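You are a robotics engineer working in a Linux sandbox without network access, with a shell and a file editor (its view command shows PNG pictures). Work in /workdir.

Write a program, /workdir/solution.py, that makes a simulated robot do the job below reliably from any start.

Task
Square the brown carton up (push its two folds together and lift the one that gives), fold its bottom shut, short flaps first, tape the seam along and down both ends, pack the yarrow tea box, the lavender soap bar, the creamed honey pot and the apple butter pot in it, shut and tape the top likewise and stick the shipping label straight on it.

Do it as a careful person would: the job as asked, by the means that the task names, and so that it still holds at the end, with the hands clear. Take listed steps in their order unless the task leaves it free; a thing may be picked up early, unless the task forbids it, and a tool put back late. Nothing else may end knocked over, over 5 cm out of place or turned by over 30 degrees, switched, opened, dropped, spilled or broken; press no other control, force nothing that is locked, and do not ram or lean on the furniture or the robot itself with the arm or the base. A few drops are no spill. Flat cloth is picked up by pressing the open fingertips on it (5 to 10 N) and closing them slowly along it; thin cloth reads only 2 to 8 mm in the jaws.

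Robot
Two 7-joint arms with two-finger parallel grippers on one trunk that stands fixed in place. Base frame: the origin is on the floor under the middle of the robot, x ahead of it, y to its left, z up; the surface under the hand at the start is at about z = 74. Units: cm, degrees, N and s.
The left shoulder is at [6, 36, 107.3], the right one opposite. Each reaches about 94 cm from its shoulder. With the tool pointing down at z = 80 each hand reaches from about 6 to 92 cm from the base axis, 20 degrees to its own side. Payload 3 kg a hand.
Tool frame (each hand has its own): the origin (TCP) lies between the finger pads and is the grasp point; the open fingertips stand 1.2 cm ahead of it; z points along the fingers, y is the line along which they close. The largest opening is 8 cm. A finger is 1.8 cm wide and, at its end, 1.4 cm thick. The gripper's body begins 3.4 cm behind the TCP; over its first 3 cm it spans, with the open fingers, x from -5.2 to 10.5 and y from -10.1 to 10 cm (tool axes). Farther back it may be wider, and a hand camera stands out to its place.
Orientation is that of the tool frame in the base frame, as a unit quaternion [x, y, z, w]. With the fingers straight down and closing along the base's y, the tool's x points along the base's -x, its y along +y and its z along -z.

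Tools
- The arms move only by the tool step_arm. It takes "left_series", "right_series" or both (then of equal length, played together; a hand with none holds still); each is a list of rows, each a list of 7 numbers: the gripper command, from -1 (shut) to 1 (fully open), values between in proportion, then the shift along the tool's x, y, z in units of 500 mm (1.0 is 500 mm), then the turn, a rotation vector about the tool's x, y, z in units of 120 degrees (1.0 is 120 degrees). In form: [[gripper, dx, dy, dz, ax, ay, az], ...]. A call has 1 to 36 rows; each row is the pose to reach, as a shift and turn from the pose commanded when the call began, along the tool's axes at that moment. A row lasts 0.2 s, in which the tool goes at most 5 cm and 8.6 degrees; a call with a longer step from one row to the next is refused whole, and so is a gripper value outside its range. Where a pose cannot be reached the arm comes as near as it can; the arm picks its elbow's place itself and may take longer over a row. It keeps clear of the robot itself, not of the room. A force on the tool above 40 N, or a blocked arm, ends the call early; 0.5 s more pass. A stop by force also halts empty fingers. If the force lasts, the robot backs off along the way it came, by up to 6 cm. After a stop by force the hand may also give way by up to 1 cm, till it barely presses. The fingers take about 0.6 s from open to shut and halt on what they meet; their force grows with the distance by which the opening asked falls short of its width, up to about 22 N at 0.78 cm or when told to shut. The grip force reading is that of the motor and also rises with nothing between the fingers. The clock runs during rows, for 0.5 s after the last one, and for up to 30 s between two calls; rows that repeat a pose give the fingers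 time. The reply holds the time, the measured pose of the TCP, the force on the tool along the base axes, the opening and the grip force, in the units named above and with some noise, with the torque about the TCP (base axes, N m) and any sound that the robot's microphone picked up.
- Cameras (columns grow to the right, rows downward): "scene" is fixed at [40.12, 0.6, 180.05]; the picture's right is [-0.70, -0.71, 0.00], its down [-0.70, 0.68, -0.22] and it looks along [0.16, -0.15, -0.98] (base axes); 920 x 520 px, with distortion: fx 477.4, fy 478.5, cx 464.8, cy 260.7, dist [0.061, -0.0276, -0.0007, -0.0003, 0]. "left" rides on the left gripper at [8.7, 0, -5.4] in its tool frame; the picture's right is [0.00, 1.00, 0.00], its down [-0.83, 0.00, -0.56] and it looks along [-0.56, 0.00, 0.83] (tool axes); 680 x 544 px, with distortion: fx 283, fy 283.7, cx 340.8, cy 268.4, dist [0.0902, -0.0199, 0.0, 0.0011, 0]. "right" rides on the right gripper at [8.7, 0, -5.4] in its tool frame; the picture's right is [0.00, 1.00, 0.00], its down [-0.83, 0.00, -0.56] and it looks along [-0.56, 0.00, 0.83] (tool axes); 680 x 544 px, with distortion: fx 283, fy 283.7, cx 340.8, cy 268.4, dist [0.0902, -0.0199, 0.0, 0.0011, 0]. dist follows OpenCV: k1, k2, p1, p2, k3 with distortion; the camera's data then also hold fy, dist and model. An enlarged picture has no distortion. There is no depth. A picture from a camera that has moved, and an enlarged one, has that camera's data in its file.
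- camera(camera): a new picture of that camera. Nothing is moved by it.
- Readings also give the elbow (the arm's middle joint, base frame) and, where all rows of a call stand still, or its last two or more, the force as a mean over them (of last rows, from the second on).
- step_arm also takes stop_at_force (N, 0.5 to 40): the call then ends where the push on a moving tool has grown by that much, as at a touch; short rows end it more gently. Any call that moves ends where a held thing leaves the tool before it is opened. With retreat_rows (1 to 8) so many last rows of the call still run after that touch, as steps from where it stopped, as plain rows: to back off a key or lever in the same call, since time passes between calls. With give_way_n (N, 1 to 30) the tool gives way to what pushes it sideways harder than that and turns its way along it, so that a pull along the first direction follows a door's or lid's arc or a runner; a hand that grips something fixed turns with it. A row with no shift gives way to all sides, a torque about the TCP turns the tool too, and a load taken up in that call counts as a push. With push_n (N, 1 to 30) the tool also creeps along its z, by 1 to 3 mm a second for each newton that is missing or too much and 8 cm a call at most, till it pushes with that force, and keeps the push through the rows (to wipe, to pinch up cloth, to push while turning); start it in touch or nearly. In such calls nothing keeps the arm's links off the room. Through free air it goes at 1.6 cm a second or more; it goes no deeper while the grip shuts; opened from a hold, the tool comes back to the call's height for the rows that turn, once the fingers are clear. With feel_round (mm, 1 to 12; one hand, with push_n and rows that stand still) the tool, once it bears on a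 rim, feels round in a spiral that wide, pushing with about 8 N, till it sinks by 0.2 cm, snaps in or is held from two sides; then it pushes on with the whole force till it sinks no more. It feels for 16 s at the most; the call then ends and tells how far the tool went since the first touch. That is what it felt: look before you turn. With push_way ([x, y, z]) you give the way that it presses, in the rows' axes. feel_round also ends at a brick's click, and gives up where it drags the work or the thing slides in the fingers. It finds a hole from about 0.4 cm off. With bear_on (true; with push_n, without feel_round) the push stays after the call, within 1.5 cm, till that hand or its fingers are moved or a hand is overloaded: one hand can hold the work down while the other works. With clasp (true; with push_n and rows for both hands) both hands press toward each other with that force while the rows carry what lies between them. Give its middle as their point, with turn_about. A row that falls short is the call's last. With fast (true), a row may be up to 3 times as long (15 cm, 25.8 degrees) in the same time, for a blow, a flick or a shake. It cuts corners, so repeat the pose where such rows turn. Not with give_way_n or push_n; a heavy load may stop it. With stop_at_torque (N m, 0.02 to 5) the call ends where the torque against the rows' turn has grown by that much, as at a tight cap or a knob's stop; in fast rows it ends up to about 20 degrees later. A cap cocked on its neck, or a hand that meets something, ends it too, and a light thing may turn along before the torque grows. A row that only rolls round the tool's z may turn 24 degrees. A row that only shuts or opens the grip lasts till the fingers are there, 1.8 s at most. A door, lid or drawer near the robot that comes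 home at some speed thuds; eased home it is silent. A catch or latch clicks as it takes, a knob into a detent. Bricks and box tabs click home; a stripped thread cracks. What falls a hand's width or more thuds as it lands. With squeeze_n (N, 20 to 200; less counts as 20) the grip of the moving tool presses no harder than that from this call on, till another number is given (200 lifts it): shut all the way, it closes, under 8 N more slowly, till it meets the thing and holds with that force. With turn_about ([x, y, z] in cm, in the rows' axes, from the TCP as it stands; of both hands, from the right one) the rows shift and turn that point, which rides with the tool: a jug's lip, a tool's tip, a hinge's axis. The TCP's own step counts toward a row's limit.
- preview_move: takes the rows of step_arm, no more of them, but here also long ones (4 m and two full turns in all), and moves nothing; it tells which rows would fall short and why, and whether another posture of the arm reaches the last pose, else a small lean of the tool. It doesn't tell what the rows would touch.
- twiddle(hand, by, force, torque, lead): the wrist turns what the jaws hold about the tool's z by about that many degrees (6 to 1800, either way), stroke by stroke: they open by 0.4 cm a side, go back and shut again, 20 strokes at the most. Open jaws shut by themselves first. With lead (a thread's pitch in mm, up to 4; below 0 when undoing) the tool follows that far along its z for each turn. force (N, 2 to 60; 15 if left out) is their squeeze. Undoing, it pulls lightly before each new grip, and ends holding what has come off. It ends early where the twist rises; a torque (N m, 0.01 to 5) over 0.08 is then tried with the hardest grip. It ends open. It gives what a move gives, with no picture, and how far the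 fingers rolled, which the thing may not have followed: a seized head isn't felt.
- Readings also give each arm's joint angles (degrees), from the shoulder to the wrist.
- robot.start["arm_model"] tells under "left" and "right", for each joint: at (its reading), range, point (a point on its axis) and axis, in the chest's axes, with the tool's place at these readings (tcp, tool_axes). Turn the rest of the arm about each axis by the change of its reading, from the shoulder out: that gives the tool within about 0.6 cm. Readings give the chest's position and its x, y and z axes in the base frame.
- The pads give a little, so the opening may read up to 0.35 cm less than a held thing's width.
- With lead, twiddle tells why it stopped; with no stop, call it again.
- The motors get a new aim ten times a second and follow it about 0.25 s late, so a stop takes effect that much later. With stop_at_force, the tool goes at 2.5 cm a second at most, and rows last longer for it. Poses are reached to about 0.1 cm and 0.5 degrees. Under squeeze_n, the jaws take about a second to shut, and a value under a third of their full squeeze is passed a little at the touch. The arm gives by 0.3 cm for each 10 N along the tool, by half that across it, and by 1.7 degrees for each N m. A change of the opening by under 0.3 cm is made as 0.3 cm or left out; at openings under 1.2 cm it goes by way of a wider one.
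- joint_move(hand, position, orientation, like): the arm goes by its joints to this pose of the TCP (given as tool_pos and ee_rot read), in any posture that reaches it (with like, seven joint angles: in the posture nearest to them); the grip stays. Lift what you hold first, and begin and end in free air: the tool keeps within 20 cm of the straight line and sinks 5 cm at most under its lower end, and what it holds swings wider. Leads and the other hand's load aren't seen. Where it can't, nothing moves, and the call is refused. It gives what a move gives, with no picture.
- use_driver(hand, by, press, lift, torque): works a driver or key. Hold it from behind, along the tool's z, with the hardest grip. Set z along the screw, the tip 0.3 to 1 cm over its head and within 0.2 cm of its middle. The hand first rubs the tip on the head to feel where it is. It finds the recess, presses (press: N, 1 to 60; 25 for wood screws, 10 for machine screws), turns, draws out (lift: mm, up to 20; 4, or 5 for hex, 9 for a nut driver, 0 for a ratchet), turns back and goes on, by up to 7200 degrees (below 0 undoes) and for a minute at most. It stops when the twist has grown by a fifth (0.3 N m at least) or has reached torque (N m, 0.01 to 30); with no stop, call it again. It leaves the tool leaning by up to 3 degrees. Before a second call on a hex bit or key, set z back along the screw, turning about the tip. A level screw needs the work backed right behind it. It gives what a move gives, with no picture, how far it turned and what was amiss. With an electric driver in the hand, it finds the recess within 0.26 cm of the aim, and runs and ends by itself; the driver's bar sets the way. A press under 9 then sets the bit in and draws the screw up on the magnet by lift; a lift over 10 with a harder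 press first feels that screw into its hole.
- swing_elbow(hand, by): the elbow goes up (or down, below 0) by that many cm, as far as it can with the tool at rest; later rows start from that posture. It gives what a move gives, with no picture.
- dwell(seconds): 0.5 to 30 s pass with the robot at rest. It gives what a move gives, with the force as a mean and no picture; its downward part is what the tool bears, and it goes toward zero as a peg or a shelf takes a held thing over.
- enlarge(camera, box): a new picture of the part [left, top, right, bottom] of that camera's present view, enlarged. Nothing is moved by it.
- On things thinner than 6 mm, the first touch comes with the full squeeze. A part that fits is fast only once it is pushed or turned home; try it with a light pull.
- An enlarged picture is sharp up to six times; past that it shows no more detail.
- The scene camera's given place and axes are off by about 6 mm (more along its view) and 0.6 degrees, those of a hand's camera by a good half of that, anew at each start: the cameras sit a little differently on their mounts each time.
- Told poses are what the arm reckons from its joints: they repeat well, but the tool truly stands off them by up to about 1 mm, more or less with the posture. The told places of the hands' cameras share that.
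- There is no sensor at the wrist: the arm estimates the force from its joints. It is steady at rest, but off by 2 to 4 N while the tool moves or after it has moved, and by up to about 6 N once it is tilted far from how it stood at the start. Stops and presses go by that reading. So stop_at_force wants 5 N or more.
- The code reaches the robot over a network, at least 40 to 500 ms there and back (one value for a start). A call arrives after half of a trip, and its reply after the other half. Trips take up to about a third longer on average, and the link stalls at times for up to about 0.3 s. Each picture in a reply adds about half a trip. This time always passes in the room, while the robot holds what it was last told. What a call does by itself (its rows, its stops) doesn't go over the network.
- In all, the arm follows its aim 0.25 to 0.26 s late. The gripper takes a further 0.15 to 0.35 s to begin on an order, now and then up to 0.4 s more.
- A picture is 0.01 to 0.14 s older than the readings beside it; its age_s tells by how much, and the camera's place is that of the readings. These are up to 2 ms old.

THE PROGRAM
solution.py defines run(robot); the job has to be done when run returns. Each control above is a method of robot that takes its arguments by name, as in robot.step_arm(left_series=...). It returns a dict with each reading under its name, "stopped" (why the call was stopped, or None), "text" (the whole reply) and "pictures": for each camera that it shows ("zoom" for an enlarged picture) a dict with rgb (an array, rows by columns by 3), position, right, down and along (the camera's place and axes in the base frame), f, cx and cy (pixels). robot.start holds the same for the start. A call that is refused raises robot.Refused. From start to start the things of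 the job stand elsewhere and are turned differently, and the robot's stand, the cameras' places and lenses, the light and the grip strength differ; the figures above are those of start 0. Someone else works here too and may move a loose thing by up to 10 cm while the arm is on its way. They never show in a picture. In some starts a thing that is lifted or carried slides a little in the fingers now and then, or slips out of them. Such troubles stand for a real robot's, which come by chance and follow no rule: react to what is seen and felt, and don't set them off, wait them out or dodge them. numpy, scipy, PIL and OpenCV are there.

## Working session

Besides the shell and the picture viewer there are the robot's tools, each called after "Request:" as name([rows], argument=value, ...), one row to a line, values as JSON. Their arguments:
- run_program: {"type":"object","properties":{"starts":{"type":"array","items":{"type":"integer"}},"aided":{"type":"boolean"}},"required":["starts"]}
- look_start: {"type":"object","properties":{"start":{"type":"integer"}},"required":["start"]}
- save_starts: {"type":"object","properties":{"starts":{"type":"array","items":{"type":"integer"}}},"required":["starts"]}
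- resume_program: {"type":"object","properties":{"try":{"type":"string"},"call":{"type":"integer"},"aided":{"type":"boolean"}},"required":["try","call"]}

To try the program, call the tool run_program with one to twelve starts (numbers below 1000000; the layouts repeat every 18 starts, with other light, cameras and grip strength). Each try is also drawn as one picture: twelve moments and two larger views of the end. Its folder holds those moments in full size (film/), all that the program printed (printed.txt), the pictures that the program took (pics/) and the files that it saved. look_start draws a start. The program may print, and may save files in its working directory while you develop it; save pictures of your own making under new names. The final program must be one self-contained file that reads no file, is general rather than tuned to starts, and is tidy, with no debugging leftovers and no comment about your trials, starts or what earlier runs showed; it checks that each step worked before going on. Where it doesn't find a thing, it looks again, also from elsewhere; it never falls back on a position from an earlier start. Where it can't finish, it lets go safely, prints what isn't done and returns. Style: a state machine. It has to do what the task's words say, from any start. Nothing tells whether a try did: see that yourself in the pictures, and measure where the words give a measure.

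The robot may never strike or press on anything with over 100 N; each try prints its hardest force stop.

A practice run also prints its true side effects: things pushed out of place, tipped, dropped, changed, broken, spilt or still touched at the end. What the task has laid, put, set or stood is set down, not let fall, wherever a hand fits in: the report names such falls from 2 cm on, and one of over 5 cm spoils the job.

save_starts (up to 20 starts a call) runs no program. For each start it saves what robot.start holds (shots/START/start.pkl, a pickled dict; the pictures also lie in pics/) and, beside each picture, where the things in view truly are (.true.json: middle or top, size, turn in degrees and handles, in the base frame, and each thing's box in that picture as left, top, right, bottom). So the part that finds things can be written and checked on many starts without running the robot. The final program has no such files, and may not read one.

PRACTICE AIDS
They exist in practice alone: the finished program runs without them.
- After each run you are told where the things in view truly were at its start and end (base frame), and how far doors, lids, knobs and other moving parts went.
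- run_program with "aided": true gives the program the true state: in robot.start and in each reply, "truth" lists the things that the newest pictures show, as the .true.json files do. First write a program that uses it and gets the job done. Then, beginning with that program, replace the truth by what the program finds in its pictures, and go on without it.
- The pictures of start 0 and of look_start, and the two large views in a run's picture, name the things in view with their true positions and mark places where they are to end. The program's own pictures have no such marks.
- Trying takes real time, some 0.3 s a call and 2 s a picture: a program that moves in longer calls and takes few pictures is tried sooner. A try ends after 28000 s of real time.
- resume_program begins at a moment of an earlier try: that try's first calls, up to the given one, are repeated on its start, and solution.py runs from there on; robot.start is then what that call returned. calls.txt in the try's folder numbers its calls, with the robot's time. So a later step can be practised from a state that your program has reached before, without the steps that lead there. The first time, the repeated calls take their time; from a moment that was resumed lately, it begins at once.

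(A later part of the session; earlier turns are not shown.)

View /workdir/dev/m0.jpg

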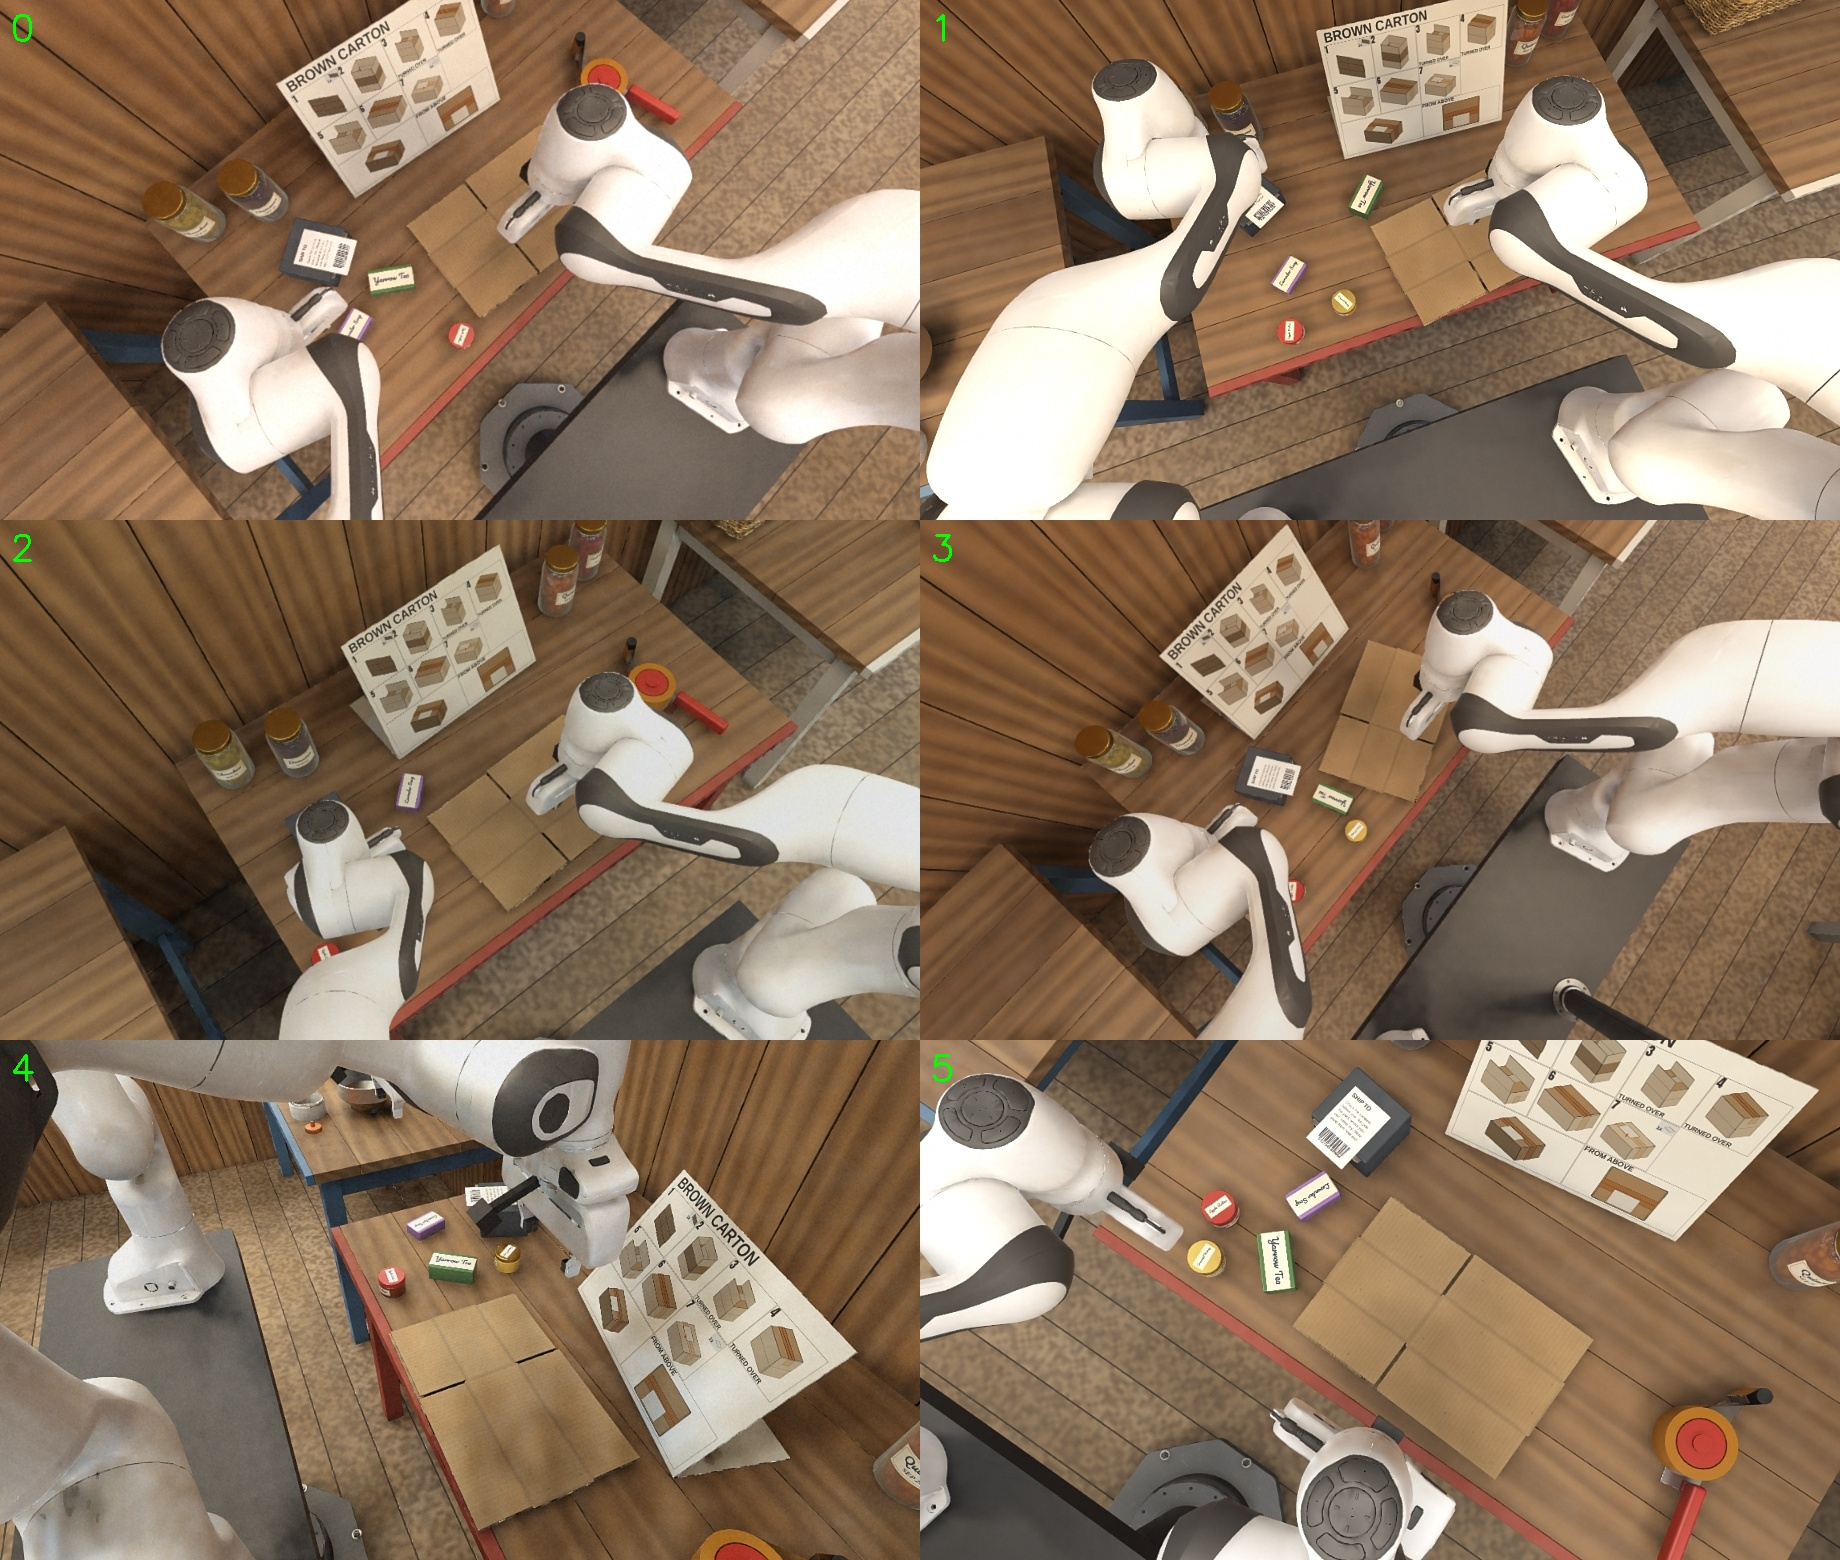

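View /workdir/dev/m1.jpg

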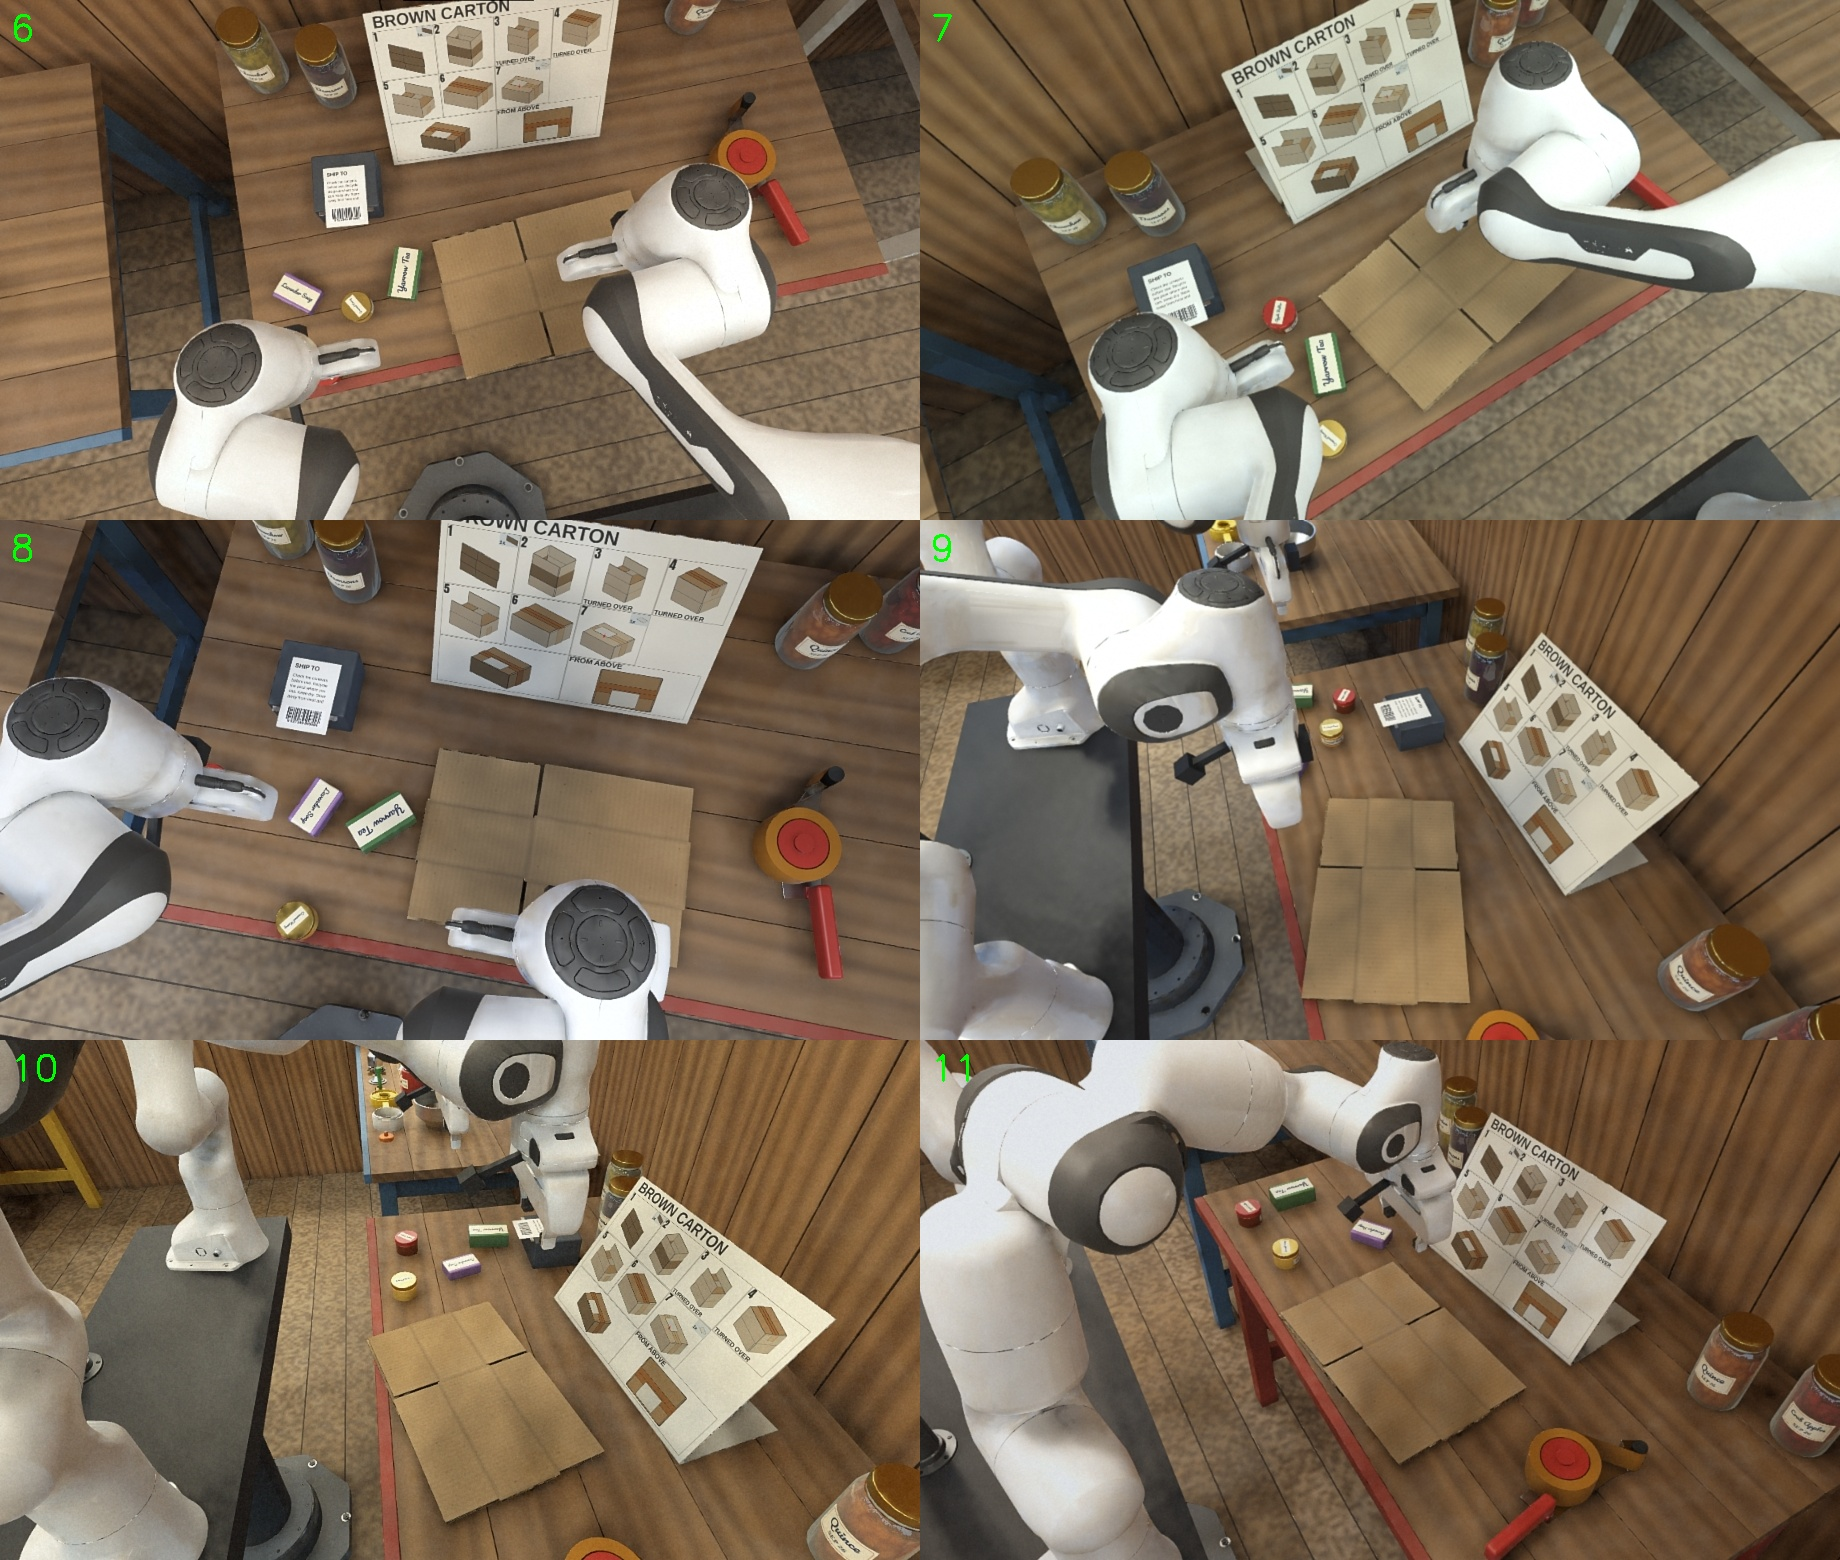

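Request:
look_start(start=5)

```text
t: 0.0
left_tool_pos: [59.11, 21.56, 98.55]
left_ee_rot: [0.0, 1.0, 0.0, -0.001]
left_ft_force: [0.0, 0.0, 0.0]
left_moment: [0.0, 0.0, 0.0]
left_width: 8.01
left_finger_force: 0.0
left_joint angles: [10.1, 6.3, 5.2, 124.1, -0.7, 49.8, 15.7]
left_elbow: [17.29, 33.21, 137.81]
right_tool_pos: [50.98, -21.46, 105.84]
right_ee_rot: [0.0, 1.0, 0.0, 0.0]
right_ft_force: [0.0, 0.0, 0.0]
right_moment: [0.0, 0.0, 0.0]
right_width: 8.01
right_finger_force: 0.0
right_joint angles: [10.8, -12.0, 6.9, 133.9, 1.7, 58.0, 16.6]
right_elbow: [7.2, -34.81, 139.91]
chest position: [-0.0, 0.01, 107.29]
chest axes: [[1.0, -0.0002, 0.0], [0.0002, 1.0, 0.0], [0.0, 0.0, 1.0]]
pictures: runs/002_start5/pics/000_scene.png, runs/002_start5/pics/000_right.png, runs/002_start5/pics/000_left.png
```

```bash
cd /workdir; python3 -c "import mujoco; print(mujoco.__version__)"; cat > dev/lib0.py <<'EOF'
import numpy as np, cv2, json, pickle
from scipy.spatial.transform import Rotation as Rot, Slerp

def unit(v):
    v=np.asarray(v,float); return v/np.linalg.norm(v)
def frame(z,y=None,x=None):
    z=unit(z)
    if y is not None:
        y=np.asarray(y,float); y=unit(y-z*(y@z)); x=np.cross(y,z)
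    else:
        x=np.asarray(x,float); x=unit(x-z*(x@z)); y=np.cross(z,x)
    return np.column_stack([x,y,z])
def rot(axis,deg): return Rot.from_rotvec(unit(axis)*np.radians(deg)).as_matrix()
DOWN=frame([0,0,-1],y=[0,1,0])
def down(yaw): return rot([0,0,1],yaw)@DOWN

class Rig:
    def __init__(s,robot):
        s.r=robot; s.last=robot.start
        s.cmd={h:s.pose(h) for h in('left','right')}
        s.grip={h:(1.0 if s.last[h+'_width']>7.9 else s.last[h+'_width']/4-1) for h in('left','right')}
    def pose(s,h):
        return np.array(s.last[h+'_tool_pos'],float),Rot.from_quat(s.last[h+'_ee_rot']).as_matrix()
    def path(s,h,wps,v=4.5,w=8.0):
        p0,R0=s.cmd[h]; out=[]
        for p,R in wps:
            p=np.asarray(p,float); R=R0 if R is None else R
            rv=Rot.from_matrix(R0.T@R).as_rotvec()
            n=max(1,int(np.ceil(max(np.linalg.norm(p-p0)/v,np.degrees(np.linalg.norm(rv))/w))))
            for k in range(1,n+1):
                out.append((p0+(p-p0)*k/n,R0@Rot.from_rotvec(rv*k/n).as_matrix()))
            p0,R0=p,R
        return out
    def play(s,paths,grip=None,**kw):
        n=max(len(v) for v in paths.values())
        for h in paths:
            paths[h]=paths[h]+[paths[h][-1]]*(n-len(paths[h]))
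            if grip and h in grip: s.grip[h]=grip[h]
        for i in range(0,n,36):
            a={}
            for h,pp in paths.items():
                p0,R0=s.cmd[h]
                a[h+'_series']=[[float(s.grip[h])]+list(map(float,R0.T@(p-p0)/50))+list(map(float,np.degrees(Rot.from_matrix(R0.T@R).as_rotvec())/120)) for p,R in pp[i:i+36]]
            s.last=s.r.step_arm(**a,**kw)
            for h,pp in paths.items():
                s.cmd[h]=pp[i:i+36][-1] if not s.last['stopped'] else s.pose(h)
            if s.last['stopped']:
                print('STOPPED',s.last['stopped']); break
        return s.last
    def go(s,h,p,R=None,grip=None,v=4.5,w=8.0,**kw):
        return s.play({h:s.path(h,[(p,R)],v,w)},grip=None if grip is None else {h:grip},**kw)
    def jm(s,h,p,R,**kw):
        s.last=s.r.joint_move(hand=h,position=list(map(float,p)),orientation=list(map(float,Rot.from_matrix(R).as_quat())),**kw)
        s.cmd[h]=s.pose(h)
    def show(s,tag=''):
        L=s.last
        print(tag,'t',L['t'],*[f"\n   {h}: p={L[h+'_tool_pos']} cmd={np.round(s.cmd[h][0],2).tolist()} F={L[h+'_ft_force']} M={L[h+'_moment']} w={L[h+'_width']} gf={L[h+'_finger_force']} q={L[h+'_joint angles']}" for h in('left','right')])
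    def snap(s,cam,name=None,box=None):
        r=s.r.camera(camera=cam) if box is None else s.r.enlarge(camera=cam,box=box)
        pic=r['pictures'][cam if box is None else 'zoom']
        if name:
            cv2.imwrite(name+'.png',pic['rgb'][:,:,::-1])
            pickle.dump({k:v for k,v in pic.items() if k!='rgb'},open(name+'.pkl','wb'))
        return pic
def campose(eye,target,up=(0,0,1)):
    """tool pose so that the hand camera stands at eye and looks at target; picture-down is 'up' in the world"""
    al=unit(np.array(target,float)-eye); u=np.array(up,float); dn=unit(u-al*(u@al)); rt=np.cross(dn,al)
    Cw=np.column_stack([rt,dn,al])
    Ct=np.column_stack([[0,1,0],unit([-0.8277,0,-0.5612]),unit([-0.5612,0,0.8277])])
    R=Cw@Ct.T
    return np.array(eye,float)-R@np.array([8.7,0,-5.4]),R
EOF
cat > solution.py <<'EOF'
import sys; sys.path.insert(0,'/workdir/dev')
from lib0 import *
def run(robot):
    g=Rig(robot)
    print(robot.start.keys())
    for t in robot.start.get('truth',[]): print(t)
    print([a for a in dir(robot) if not a.startswith('_')])
    # leaflet
    p,R=campose([62,-22,108],[92,-22,87],up=(0.3,0,1))
    g.go('right',p,R); g.show('leaflet'); print(g.last['text']); print(g.last['pictures'].keys())
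    g.snap('right','leaf'); 
    g.snap('right','leaf_z',box=[140,100,540,440])
    p,R=campose([50,-66,102],[60,-66,76],up=(1,0,0))
    g.go('right',p,R); g.show('gun')
    g.snap('right','gun'); print(g.last.get('truth'))
    g.snap('scene','scene1')
EOF
```

```text
3.10.0
```

Request:
run_program(starts=[8], aided=true)

```text
start 8: the program ran to its end; ended at 7 s after 6 calls; force stops 0; side effects: none; picture: runs/003_start8/film.png
truly, at the start (base frame, cm): brown carton middle [56.8, -24.2, 74.2], turned -90.0 degrees; yarrow tea box middle [56.6, -6.0, 75.8], turned 133.0 degrees; brown carton inside top [52.4, -24.2, 82.8], turned -90.0 degrees; lavender soap bar middle [57.3, 4.5, 75.3], turned 158.0 degrees; creamed honey pot middle [40.0, 3.2, 76.0], turned 143.0 degrees; apple butter pot middle [58.0, 20.8, 76.0], turned -142.0 degrees; shipping label middle [73.0, 8.0, 81.5], turned -90.0 degrees; brown carton front bottom flap middle [47.4, -24.2, 74.2], turned to 0.0 degrees (shut 90.0, open 0.0); brown carton left bottom flap middle [47.8, -20.7, 74.9], turned to 0.0 degrees (shut 90.0, open 0.0); brown carton back bottom flap middle [47.5, -41.2, 75.2], turned to 0.0 degrees (shut 90.0, open 0.0); label feeder middle [75.6, 8.0, 77.7], turned -90.0 degrees; brown carton left wall middle [56.8, -20.7, 74.9], turned to 2.0 degrees (shut 90.0, open 0.0); brown carton back wall middle [56.8, -41.2, 75.2], turned to 178.0 degrees (shut 90.0, open 0.0); brown carton left top flap middle [65.8, -20.7, 74.9], turned to 0.0 degrees (shut 90.0, open 0.0); brown carton front top flap middle [66.2, -24.2, 74.2], turned to 0.0 degrees (shut 90.0, open 0.0); brown carton back top flap middle [66.2, -41.2, 75.2], turned to 0.0 degrees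 (shut 90.0, open 0.0)
truly, at the end (base frame, cm): brown carton middle [56.8, -24.2, 74.2], turned -90.0 degrees; yarrow tea box middle [56.6, -6.0, 75.8], turned 133.0 degrees; brown carton inside top [52.4, -24.2, 82.8], turned -90.0 degrees; lavender soap bar middle [57.3, 4.5, 75.3], turned 158.0 degrees; creamed honey pot middle [40.0, 3.2, 76.0], turned 143.0 degrees; apple butter pot middle [58.0, 20.8, 76.0], turned -142.0 degrees; shipping label middle [73.0, 8.0, 81.5], turned -90.0 degrees; red tape gun middle [60.4, -69.6, 76.9], turned 10.0 degrees; brown carton right wall middle [56.8, -44.7, 74.5], turned to 2.0 degrees (shut 90.0, open 0.0); brown carton right top flap middle [65.8, -44.7, 74.5], turned to -0.0 degrees (shut 90.0, open 0.0); brown carton right bottom flap middle [47.9, -44.7, 74.5], turned to -0.0 degrees (shut 90.0, open 0.0); brown carton back wall middle [56.8, -41.2, 75.2], turned to 178.0 degrees (shut 90.0, open 0.0); brown carton back top flap middle [66.2, -41.2, 75.2], turned to 0.0 degrees (shut 90.0, open 0.0); brown carton back bottom flap middle [47.5, -41.2, 75.2], turned to 0.0 degrees (shut 90.0, open 0.0); label feeder middle [75.6, 8.0, 77.7], turned -90.0 degrees; brown carton left bottom flap middle [47.8, -20.7, 74.9], turned to 0.0 degrees (shut 90.0, open 0.0)
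truly, parts that move: brown carton front bottom flap turns from 90 (shut) to 0 (open) degrees: 0 at the start, 0 to 0 on the way, 0 at the end; brown carton left bottom flap turns from 90 (shut) to 0 (open) degrees: 0 at the start, 0 to 0 on the way, 0 at the end; brown carton back bottom flap turns from 90 (shut) to 0 (open) degrees: 0 at the start, 0 to 0 on the way, 0 at the end; brown carton left wall turns from 90 (shut) to 0 (open) degrees: 2 at the start, 2 to 2 on the way, 2 at the end; brown carton back wall turns from 90 (shut) to 0 (open) degrees: 178 at the start, 178 to 178 on the way, 178 at the end; brown carton left top flap turns from 90 (shut) to 0 (open) degrees: 0 at the start, 0 to 0 on the way, 0 at the end; brown carton front top flap turns from 90 (shut) to 0 (open) degrees: 0 at the start, 0 to 0 on the way, 0 at the end; brown carton back top flap turns from 90 (shut) to 0 (open) degrees: 0 at the start, 0 to 0 on the way, 0 at the end
tilt': 0, 'foot_top_z': [74.0, 74.3]}, {'name': 'yarrow tea box', 'centre': [56.6, -6.0, 75.8], 'size': [9.5, 5.2, 3.6], 'yaw': 133.0, 'tilt': 0, 'foot_top_z': [74.0, 77.6]}, {'name': 'brown carton inside', 'top': [52.4, -24.2, 82.8], 'size': [22.8, 15.8], 'yaw': -90.0}, {'name': 'lavender soap bar', 'centre': [57.3, 4.5, 75.3], 'size': [8.0, 5.0, 2.6], 'yaw': 158.0, 'tilt': 0, 'foot_top_z': [74.0, 76.6]}, {'name': 'creamed honey pot', 'centre': [40.0, 3.2, 76.0], 'size': [5.4, 5.4, 4.1], 'yaw': 143.0, 'tilt': 0, 'foot_top_z': [74.0, 78.1]}, {'name': 'apple butter pot', 'centre': [58.0, 20.8, 76.0], 'size': [5.4, 5.4, 4.1], 'yaw': -142.0, 'tilt': 0, 'foot_top_z': [74.0, 78.1]}, {'name': 'shipping label', 'centre': [73.0, 8.0, 81.5], 'size': [7.6, 11.4, 0.0], 'yaw': -90.0, 'tilt': 0, 'foot_top_z': [81.4, 81.6]},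 {'name': 'red tape gun', 'centre': [60.4, -69.6, 76.9], 'size': [30.7, 12.5, 5.8], 'yaw': 10.0, 'tilt': 0, 'foot_top_z': [74.0, 79.8], 'handles': [[51.5, -72.9, 76.9]]}, {'name': 'brown carton back wall', 'centre': [56.8, -41.2, 75.2], 'moves': 'turns', 'axis': [-1.0, 0.0, 0.0], 'pivot': [56.9, -53.2, 75.0], 'now': 178.0, 'shut_open': [90.0, 0.0]}, {'name': 'brown carton back top flap', 'centre': [66.2, -41.2, 75.2], 'handles': [[69.7, -41.2, 75.2]], 'moves': 'turns', 'axis': [0.0, 1.0, 0.0], 'pivot': [61.9, -41.2, 75.2], 'now': 0.0, 'shut_open': [90.0, 0.0]}, {'name': 'brown carton back bottom flap', 'centre': [47.5, -41.2, 75.2], 'handles': [[44.0, -45.1, 75.2]], 'moves': 'turns', 'axis': [0.0, -1.0, 0.0], 'pivot': [51.8, -41.2, 75.2], 'now': 0.0, 'shut_open': [90.0, 0.0]}, {'name': 'label feeder', 'centre': [75.6, 8.0, 77.7], 'size': [12.0, 11.8, 7.5], 'yaw': -90.0, 'tilt': 0, 'foot_top_z': [74.0, 81.5]}, {'name': 'brown carton left bottom flap', 'centre': [47.8, -20.7, 74.9], 'handles': [[44.3, -23.4, 75.0]], 'moves': 'turns', 'axis': [0.0, -1.0, 0.03], 'pivot': [52.1, -20.7, 74.9], 'now': 0.0, 'shut_open': [90.0, 0.0]}, {'name': 'brown carton left wall', 'centre': [56.8, -20.7, 74.9], 'moves': 'turns', 'axis': [-1.0, 0.0, 0.0], 'pivot': [56.8, -29.2, 75.0], 'now': 2.0, 'shut_open': [90.0, 0.0]}, {'name': 'jar of quince', 'centre': [98.0, -68.0, 82.2], 'size': [8.6, 8.6, 16.5], 'yaw': -86.0, 'tilt': 0, 'foot_top_z': [74.0, 90.5]}, {'name': 'brown carton left top flap', 'centre': [65.8, -20.7, 74.9], 'handles': [[69.3, -20.7, 74.9]], 'moves': 'turns', 'axis': [0.0, 1.0, -0.03], 'pivot': [61.5, -20.7, 74.9], 'now': 0.0, 'shut_open': [90.0, 0.0]}]
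```

```bash
cd /workdir; ls -R runs/003_start8; cut -c1-400 runs/003_start8/printed.txt | grep -v "^{'name" | head -60; cat runs/003_start8/calls.txt; ls
```

```text
runs/003_start8:
calls.txt
film
film.png
gun.pkl
gun.png
leaf.pkl
leaf.png
leaf_z.pkl
leaf_z.png
pics
printed.txt
scene1.pkl
scene1.png
solution.py

runs/003_start8/film:
00_0s.png
01_0s.png
02_6s.png
03_6s.png
04_6s.png
05_6s.png
06_7s.png
07_7s.png
08_7s.png
09_7s.png
10_7s.png
11_7s.png

runs/003_start8/pics:
000_left.json
000_left.png
000_right.json
000_right.png
000_scene.json
000_scene.png
002_right.json
002_right.png
003_zoom.json
003_zoom.png
006_right.json
006_right.png
007_scene.json
007_scene.png
dict_keys(['stopped', 'text', 't', 'left_tool_pos', 'left_ee_rot', 'left_ft_force', 'left_moment', 'left_width', 'left_finger_force', 'left_joint angles', 'left_elbow', 'right_tool_pos', 'right_ee_rot', 'right_ft_force', 'right_moment', 'right_width', 'right_finger_force', 'right_joint angles', 'right_elbow', 'chest position', 'chest axes', 'truth', 'pictures', 'arm_model'])
['Refused', 'start']
leaflet t 2.1 
   left: p=[51.31, 11.1, 102.31] cmd=[51.32, 11.08, 102.27] F=[0.2, 0.1, -0.8] M=[-0.06, 0.14, -0.24] w=8.0 gf=0.0 q=[21.3, -2.0, 7.4, 128.4, 0.3, 53.5, 28.5] 
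   right: p=[72.07, -22.0, 106.17] cmd=[72.05, -22.0, 106.05] F=[-0.9, 0.1, 0.4] M=[0.03, -0.02, -0.01] w=8.0 gf=0.1 q=[4.4, 13.6, 8.7, 108.7, -10.3, 38.2, 19.3]
t: 2.1
left_tool_pos: [51.31, 11.1, 102.31]
left_ee_rot: [0.0, 1.0, 0.0, 0.0]
left_ft_force: [0.2, 0.1, -0.8]
left_moment: [-0.06, 0.14, -0.24]
left_width: 8.0
left_finger_force: 0.0
left_joint angles: [21.3, -2.0, 7.4, 128.4, 0.3, 53.5, 28.5]
left_elbow: [12.21, 32.4, 139.19]
right_tool_pos: [72.07, -22.0, 106.17]
right_ee_rot: [-0.002, 0.984, 0.0, 0.178]
right_ft_force: [-0.9, 0.1, 0.4]
right_moment: [0.03, -0.02, -0.01]
right_width: 8.0
right_finger_force: 0.1
right_joint angles: [4.4, 13.6, 8.7, 108.7, -10.3, 38.2, 19.3]
right_elbow: [21.21, -33.6, 136.1]
right joints allow a turn about the tool's z of: [100.0, -250.0]
chest position: [-0.03, -0.0, 107.3]
chest axes: [[1.0, 0.0, 0.0003], [0.0, 1.0, 0.0], [-0.0003, 0.0, 1.0]]
dict_keys([])
gun t 6.4 
   left: p=[51.32, 11.08, 102.28] cmd=[51.32, 11.08, 102.27] F=[0.5, -0.2, -2.2] M=[-0.06, 0.19, -0.04] w=8.0 gf=0.0 q=[21.3, -2.0, 7.4, 128.5, 0.3, 53.6, 28.6] 
   right: p=[57.32, -66.01, 94.91] cmd=[57.25, -66.0, 94.77] F=[0.4, 0.9, -0.1] M=[-0.18, 0.05, -0.1] w=8.0 gf=0.0 q=[-22.0, 21.9, -7.3, 105.6, -4.0, 64.1, -26.9]
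[{'name': 'brown carton', 'centre': [56.8, -24.2, 74.2], 'size': [24.0, 10.1, 0.4], 'yaw': -90.0, 'tilt': 0, 'foot_top_z': [74.0, 74.3]}, {'name': 'yarrow tea box', 'centre': [56.6, -6.0, 75.8], 'size': [9.5, 5.2, 3.6], 'yaw': 133.0, 'tilt': 0, 'foot_top_z': [74.0, 77.6]}, {'name': 'brown carton inside', 'top': [52.4, -24.2, 82.8], 'size': [22.8, 15.8], 'yaw': -90.0}, {'name': 'lavender soap bar',
1 2.1 s step_arm
2 2.3 s camera
3 2.6 s enlarge
4 6.4 s step_arm
5 6.6 s camera
6 7.0 s camera
dev
pics
runs
shots
solution.py
start0
```

View /workdir/runs/003_start8/film.png

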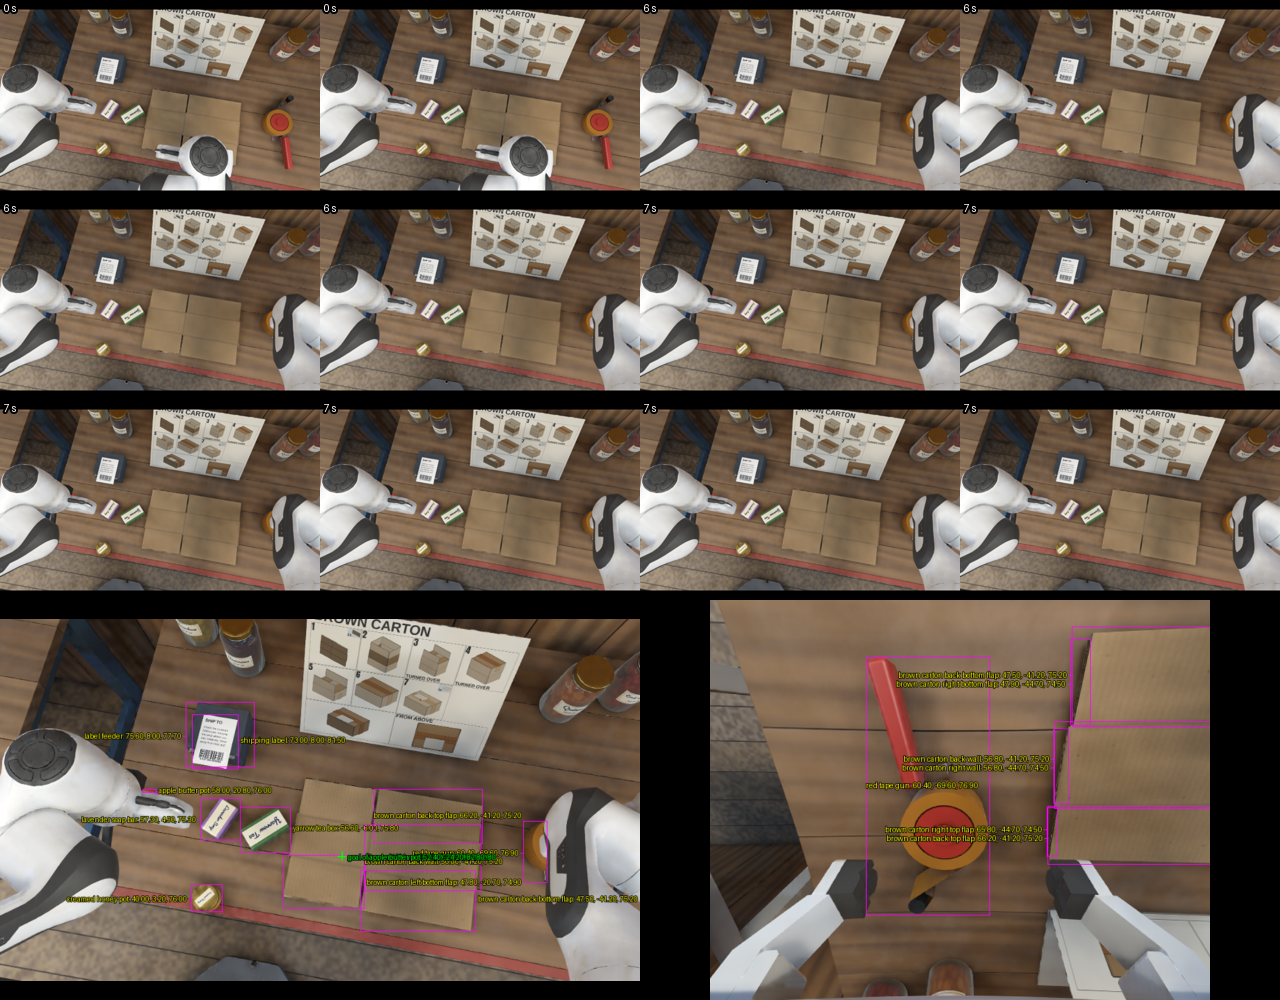

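```bash
cd /workdir/runs/003_start8; python3 -c "
import cv2
a=cv2.imread('leaf.png'); b=cv2.imread('leaf_z.png'); print(a.shape,b.shape)
cv2.imwrite('/workdir/dev/t.png',cv2.resize(cv2.rotate(a,cv2.ROTATE_180),None,fx=1.6,fy=1.6,interpolation=cv2.INTER_CUBIC))
"
```

```text
(544, 680, 3) (545, 680, 3)
```

View /workdir/dev/t.png

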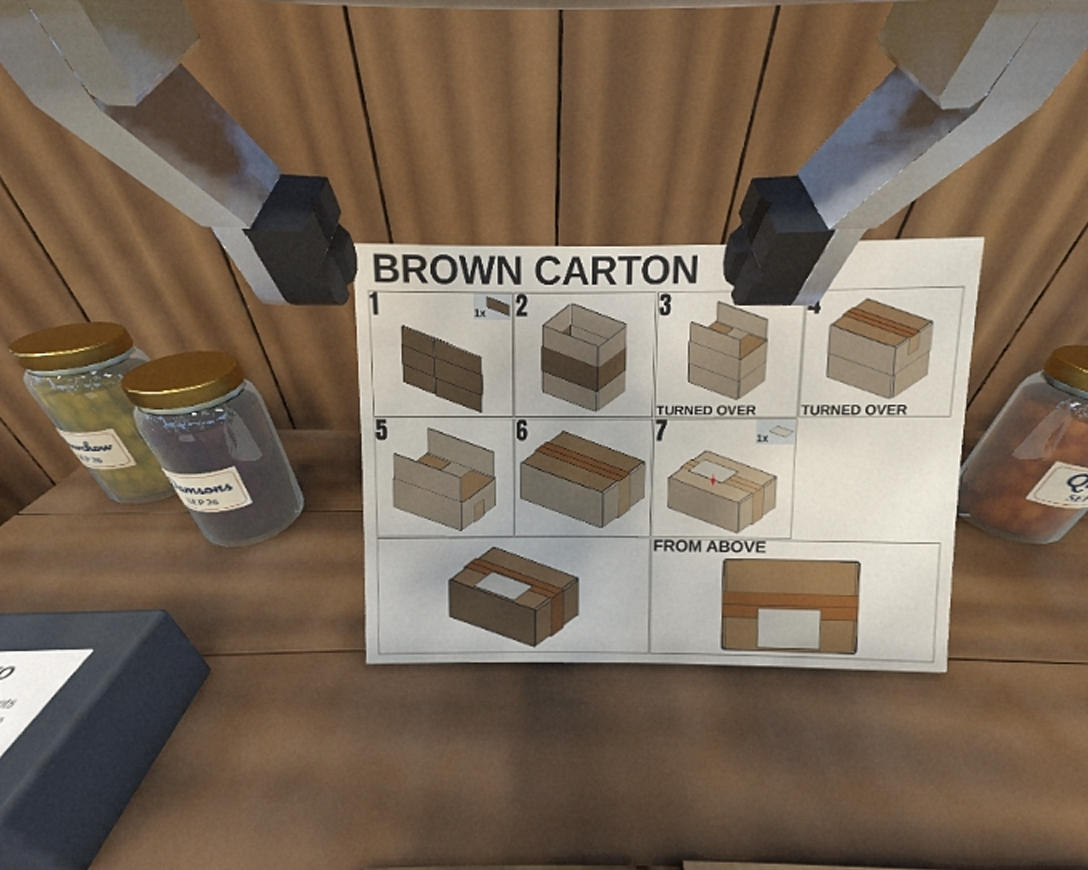

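```bash
cd /workdir; cat > solution.py <<'EOF'
import sys; sys.path.insert(0,'/workdir/dev')
from lib0 import *
def view(g,h,eye,tg,up,name,zoom=None):
    p,R=campose(np.array(eye,float),tg,up=up)
    g.go(h,p,R); print(name,np.round(p,1),g.last[h+'_tool_pos'])
    g.snap(h,name)
    if zoom: g.snap(h,name+'_z',box=[340-zoom,268-int(zoom*.8),340+zoom,268+int(zoom*.8)])
def run(robot):
    g=Rig(robot)
    p,R=campose([62,-22,108],[92,-22,87],up=(0.3,0,1))
    g.go('right',p,R)
    g.snap('right','leaf1',box=[80,190,270,370]);g.snap('right','leaf2',box=[260,190,450,370]);g.snap('right','leaf3',box=[90,120,450,220])
    view(g,'right',[62,-68,104],[62,-68,76],(1,0,0),'gun_top',170)
    view(g,'right',[69,-67,100],[69,-67,76],(1,0,0),'gun_top2',90)
    view(g,'right',[68,-48,96],[68,-67,77],(0,-1,1),'gun_l',110)
    view(g,'right',[50,-55,96],[65,-67,77],(1,-1,1),'gun_fl',110)
    view(g,'right',[60,-78,98],[67,-67,77],(1,0.3,0),'gun_r',110)
    view(g,'right',[38,-50,92],[52,-53,75],(1,0,1),'cart_r',110)
    g.go('right',[45,-40,105],DOWN)
    view(g,'left',[54,8,98],[72,8,81],(1,0,1),'feed',110)
    view(g,'left',[68,26,98],[71,8,81],(0,-1,1),'feed_l',110)
EOF
```

```text
(no output)
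```

Request:
run_program(starts=[8])

```text
start 8: the program ran to its end; ended at 30 s after 29 calls; force stops 0; side effects: none; picture: runs/004_start8/film.png
truly, at the start (base frame, cm): brown carton middle [56.8, -24.2, 74.2], turned -90.0 degrees; yarrow tea box middle [56.6, -6.0, 75.8], turned 133.0 degrees; brown carton inside top [52.4, -24.2, 82.8], turned -90.0 degrees; lavender soap bar middle [57.3, 4.5, 75.3], turned 158.0 degrees; creamed honey pot middle [40.0, 3.2, 76.0], turned 143.0 degrees; apple butter pot middle [58.0, 20.8, 76.0], turned -142.0 degrees; shipping label middle [73.0, 8.0, 81.5], turned -90.0 degrees; brown carton front bottom flap middle [47.4, -24.2, 74.2], turned to 0.0 degrees (shut 90.0, open 0.0); brown carton left bottom flap middle [47.8, -20.7, 74.9], turned to 0.0 degrees (shut 90.0, open 0.0); brown carton back bottom flap middle [47.5, -41.2, 75.2], turned to 0.0 degrees (shut 90.0, open 0.0); label feeder middle [75.6, 8.0, 77.7], turned -90.0 degrees; brown carton left wall middle [56.8, -20.7, 74.9], turned to 2.0 degrees (shut 90.0, open 0.0); brown carton back wall middle [56.8, -41.2, 75.2], turned to 178.0 degrees (shut 90.0, open 0.0); brown carton left top flap middle [65.8, -20.7, 74.9], turned to 0.0 degrees (shut 90.0, open 0.0); brown carton front top flap middle [66.2, -24.2, 74.2], turned to 0.0 degrees (shut 90.0, open 0.0); brown carton back top flap middle [66.2, -41.2, 75.2], turned to 0.0 degrees (shut 90.0, open 0.0)
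truly, at the end (base frame, cm): brown carton middle [56.8, -24.2, 74.2], turned -90.0 degrees; yarrow tea box middle [56.6, -6.0, 75.8], turned 133.0 degrees; brown carton inside top [52.4, -24.2, 82.8], turned -90.0 degrees; lavender soap bar middle [57.3, 4.5, 75.3], turned 158.0 degrees; creamed honey pot middle [40.0, 3.2, 76.0], turned 143.0 degrees; apple butter pot middle [58.0, 20.8, 76.0], turned -142.0 degrees; shipping label middle [73.0, 8.0, 81.5], turned -90.0 degrees; label feeder middle [75.6, 8.0, 77.7], turned -90.0 degrees; jar of damsons middle [97.0, 7.0, 82.2], turned -95.0 degrees; brown carton back bottom flap middle [47.5, -41.2, 75.2], turned to 0.0 degrees (shut 90.0, open 0.0); jar of chowchow middle [103.0, 20.0, 82.2], turned -104.0 degrees; brown carton back wall middle [56.8, -41.2, 75.2], turned to 178.0 degrees (shut 90.0, open 0.0); brown carton front bottom flap middle [47.4, -24.2, 74.2], turned to 0.0 degrees (shut 90.0, open 0.0); brown carton left bottom flap middle [47.8, -20.7, 74.9], turned to 0.0 degrees (shut 90.0, open 0.0); brown carton left top flap middle [65.8, -20.7, 74.9], turned to 0.0 degrees (shut 90.0, open 0.0); brown carton left wall middle [56.8, -20.7, 74.9], turned to 2.0 degrees (shut 90.0, open 0.0)
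truly, parts that move: brown carton front bottom flap turns from 90 (shut) to 0 (open) degrees: 0 at the start, 0 to 0 on the way, 0 at the end; brown carton left bottom flap turns from 90 (shut) to 0 (open) degrees: 0 at the start, 0 to 0 on the way, 0 at the end; brown carton back bottom flap turns from 90 (shut) to 0 (open) degrees: 0 at the start, 0 to 0 on the way, 0 at the end; brown carton left wall turns from 90 (shut) to 0 (open) degrees: 2 at the start, 2 to 2 on the way, 2 at the end; brown carton back wall turns from 90 (shut) to 0 (open) degrees: 178 at the start, 178 to 178 on the way, 178 at the end; brown carton left top flap turns from 90 (shut) to 0 (open) degrees: 0 at the start, 0 to 0 on the way, 0 at the end; brown carton front top flap turns from 90 (shut) to 0 (open) degrees: 0 at the start, 0 to 0 on the way, 0 at the end; brown carton back top flap turns from 90 (shut) to 0 (open) degrees: 0 at the start, 0 to 0 on the way, 0 at the end
gun_top [ 66.2 -68.   94.6] [66.14, -68.03, 94.7]
gun_top2 [ 73.2 -67.   90.6] [66.6, -67.91, 94.31]
gun_l [ 68.  -57.6  92.3] [61.43, -58.41, 96.03]
gun_fl [ 57.2 -61.3  92.4] [50.64, -62.14, 96.05]
gun_r [ 66.5 -73.3  91.6] [59.93, -74.26, 95.28]
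cart_r [ 47.1 -51.3  87.5] [40.56, -52.12, 91.23]
feed [63.7  8.  94.6] [63.73, 8.05, 94.68]
feed_l [69.1 16.4 94.7] [69.17, 16.47, 94.75]
```

```bash
cd /workdir; cat > dev/mont.py <<'EOF'
import sys,cv2,numpy as np
# usage: mont.py out cols width files...
out,cols,w=sys.argv[1],int(sys.argv[2]),int(sys.argv[3]); ims=[]
for f in sys.argv[4:]:
    r=f.endswith('@'); f=f.rstrip('@')
    im=cv2.imread(f)
    if r: im=cv2.rotate(im,cv2.ROTATE_180)
    im=cv2.resize(im,(w,int(im.shape[0]*w/im.shape[1])),interpolation=cv2.INTER_AREA if im.shape[1]>w else cv2.INTER_CUBIC)
    cv2.putText(im,f.split('/')[-1][:-4],(5,18),0,0.6,(0,255,0),2); ims.append(im)
H=max(i.shape[0] for i in ims)
ims=[np.pad(i,((0,H-i.shape[0]),(0,0),(0,0))) for i in ims]
while len(ims)%cols: ims.append(np.zeros_like(ims[0]))
cv2.imwrite(out,np.vstack([np.hstack(ims[i:i+cols]) for i in range(0,len(ims),cols)]))
EOF
cd runs/004_start8; python3 ../../dev/mont.py /workdir/dev/t.jpg 2 680 leaf2.png@ leaf1.png@ leaf3.png@ feed_z.png@;  python3 ../../dev/mont.py /workdir/dev/t2.jpg 2 680 gun_top_z.png gun_l.png gun_fl.png gun_r.png cart_r.png feed_l_z.png@
```

```text
(no output)
```

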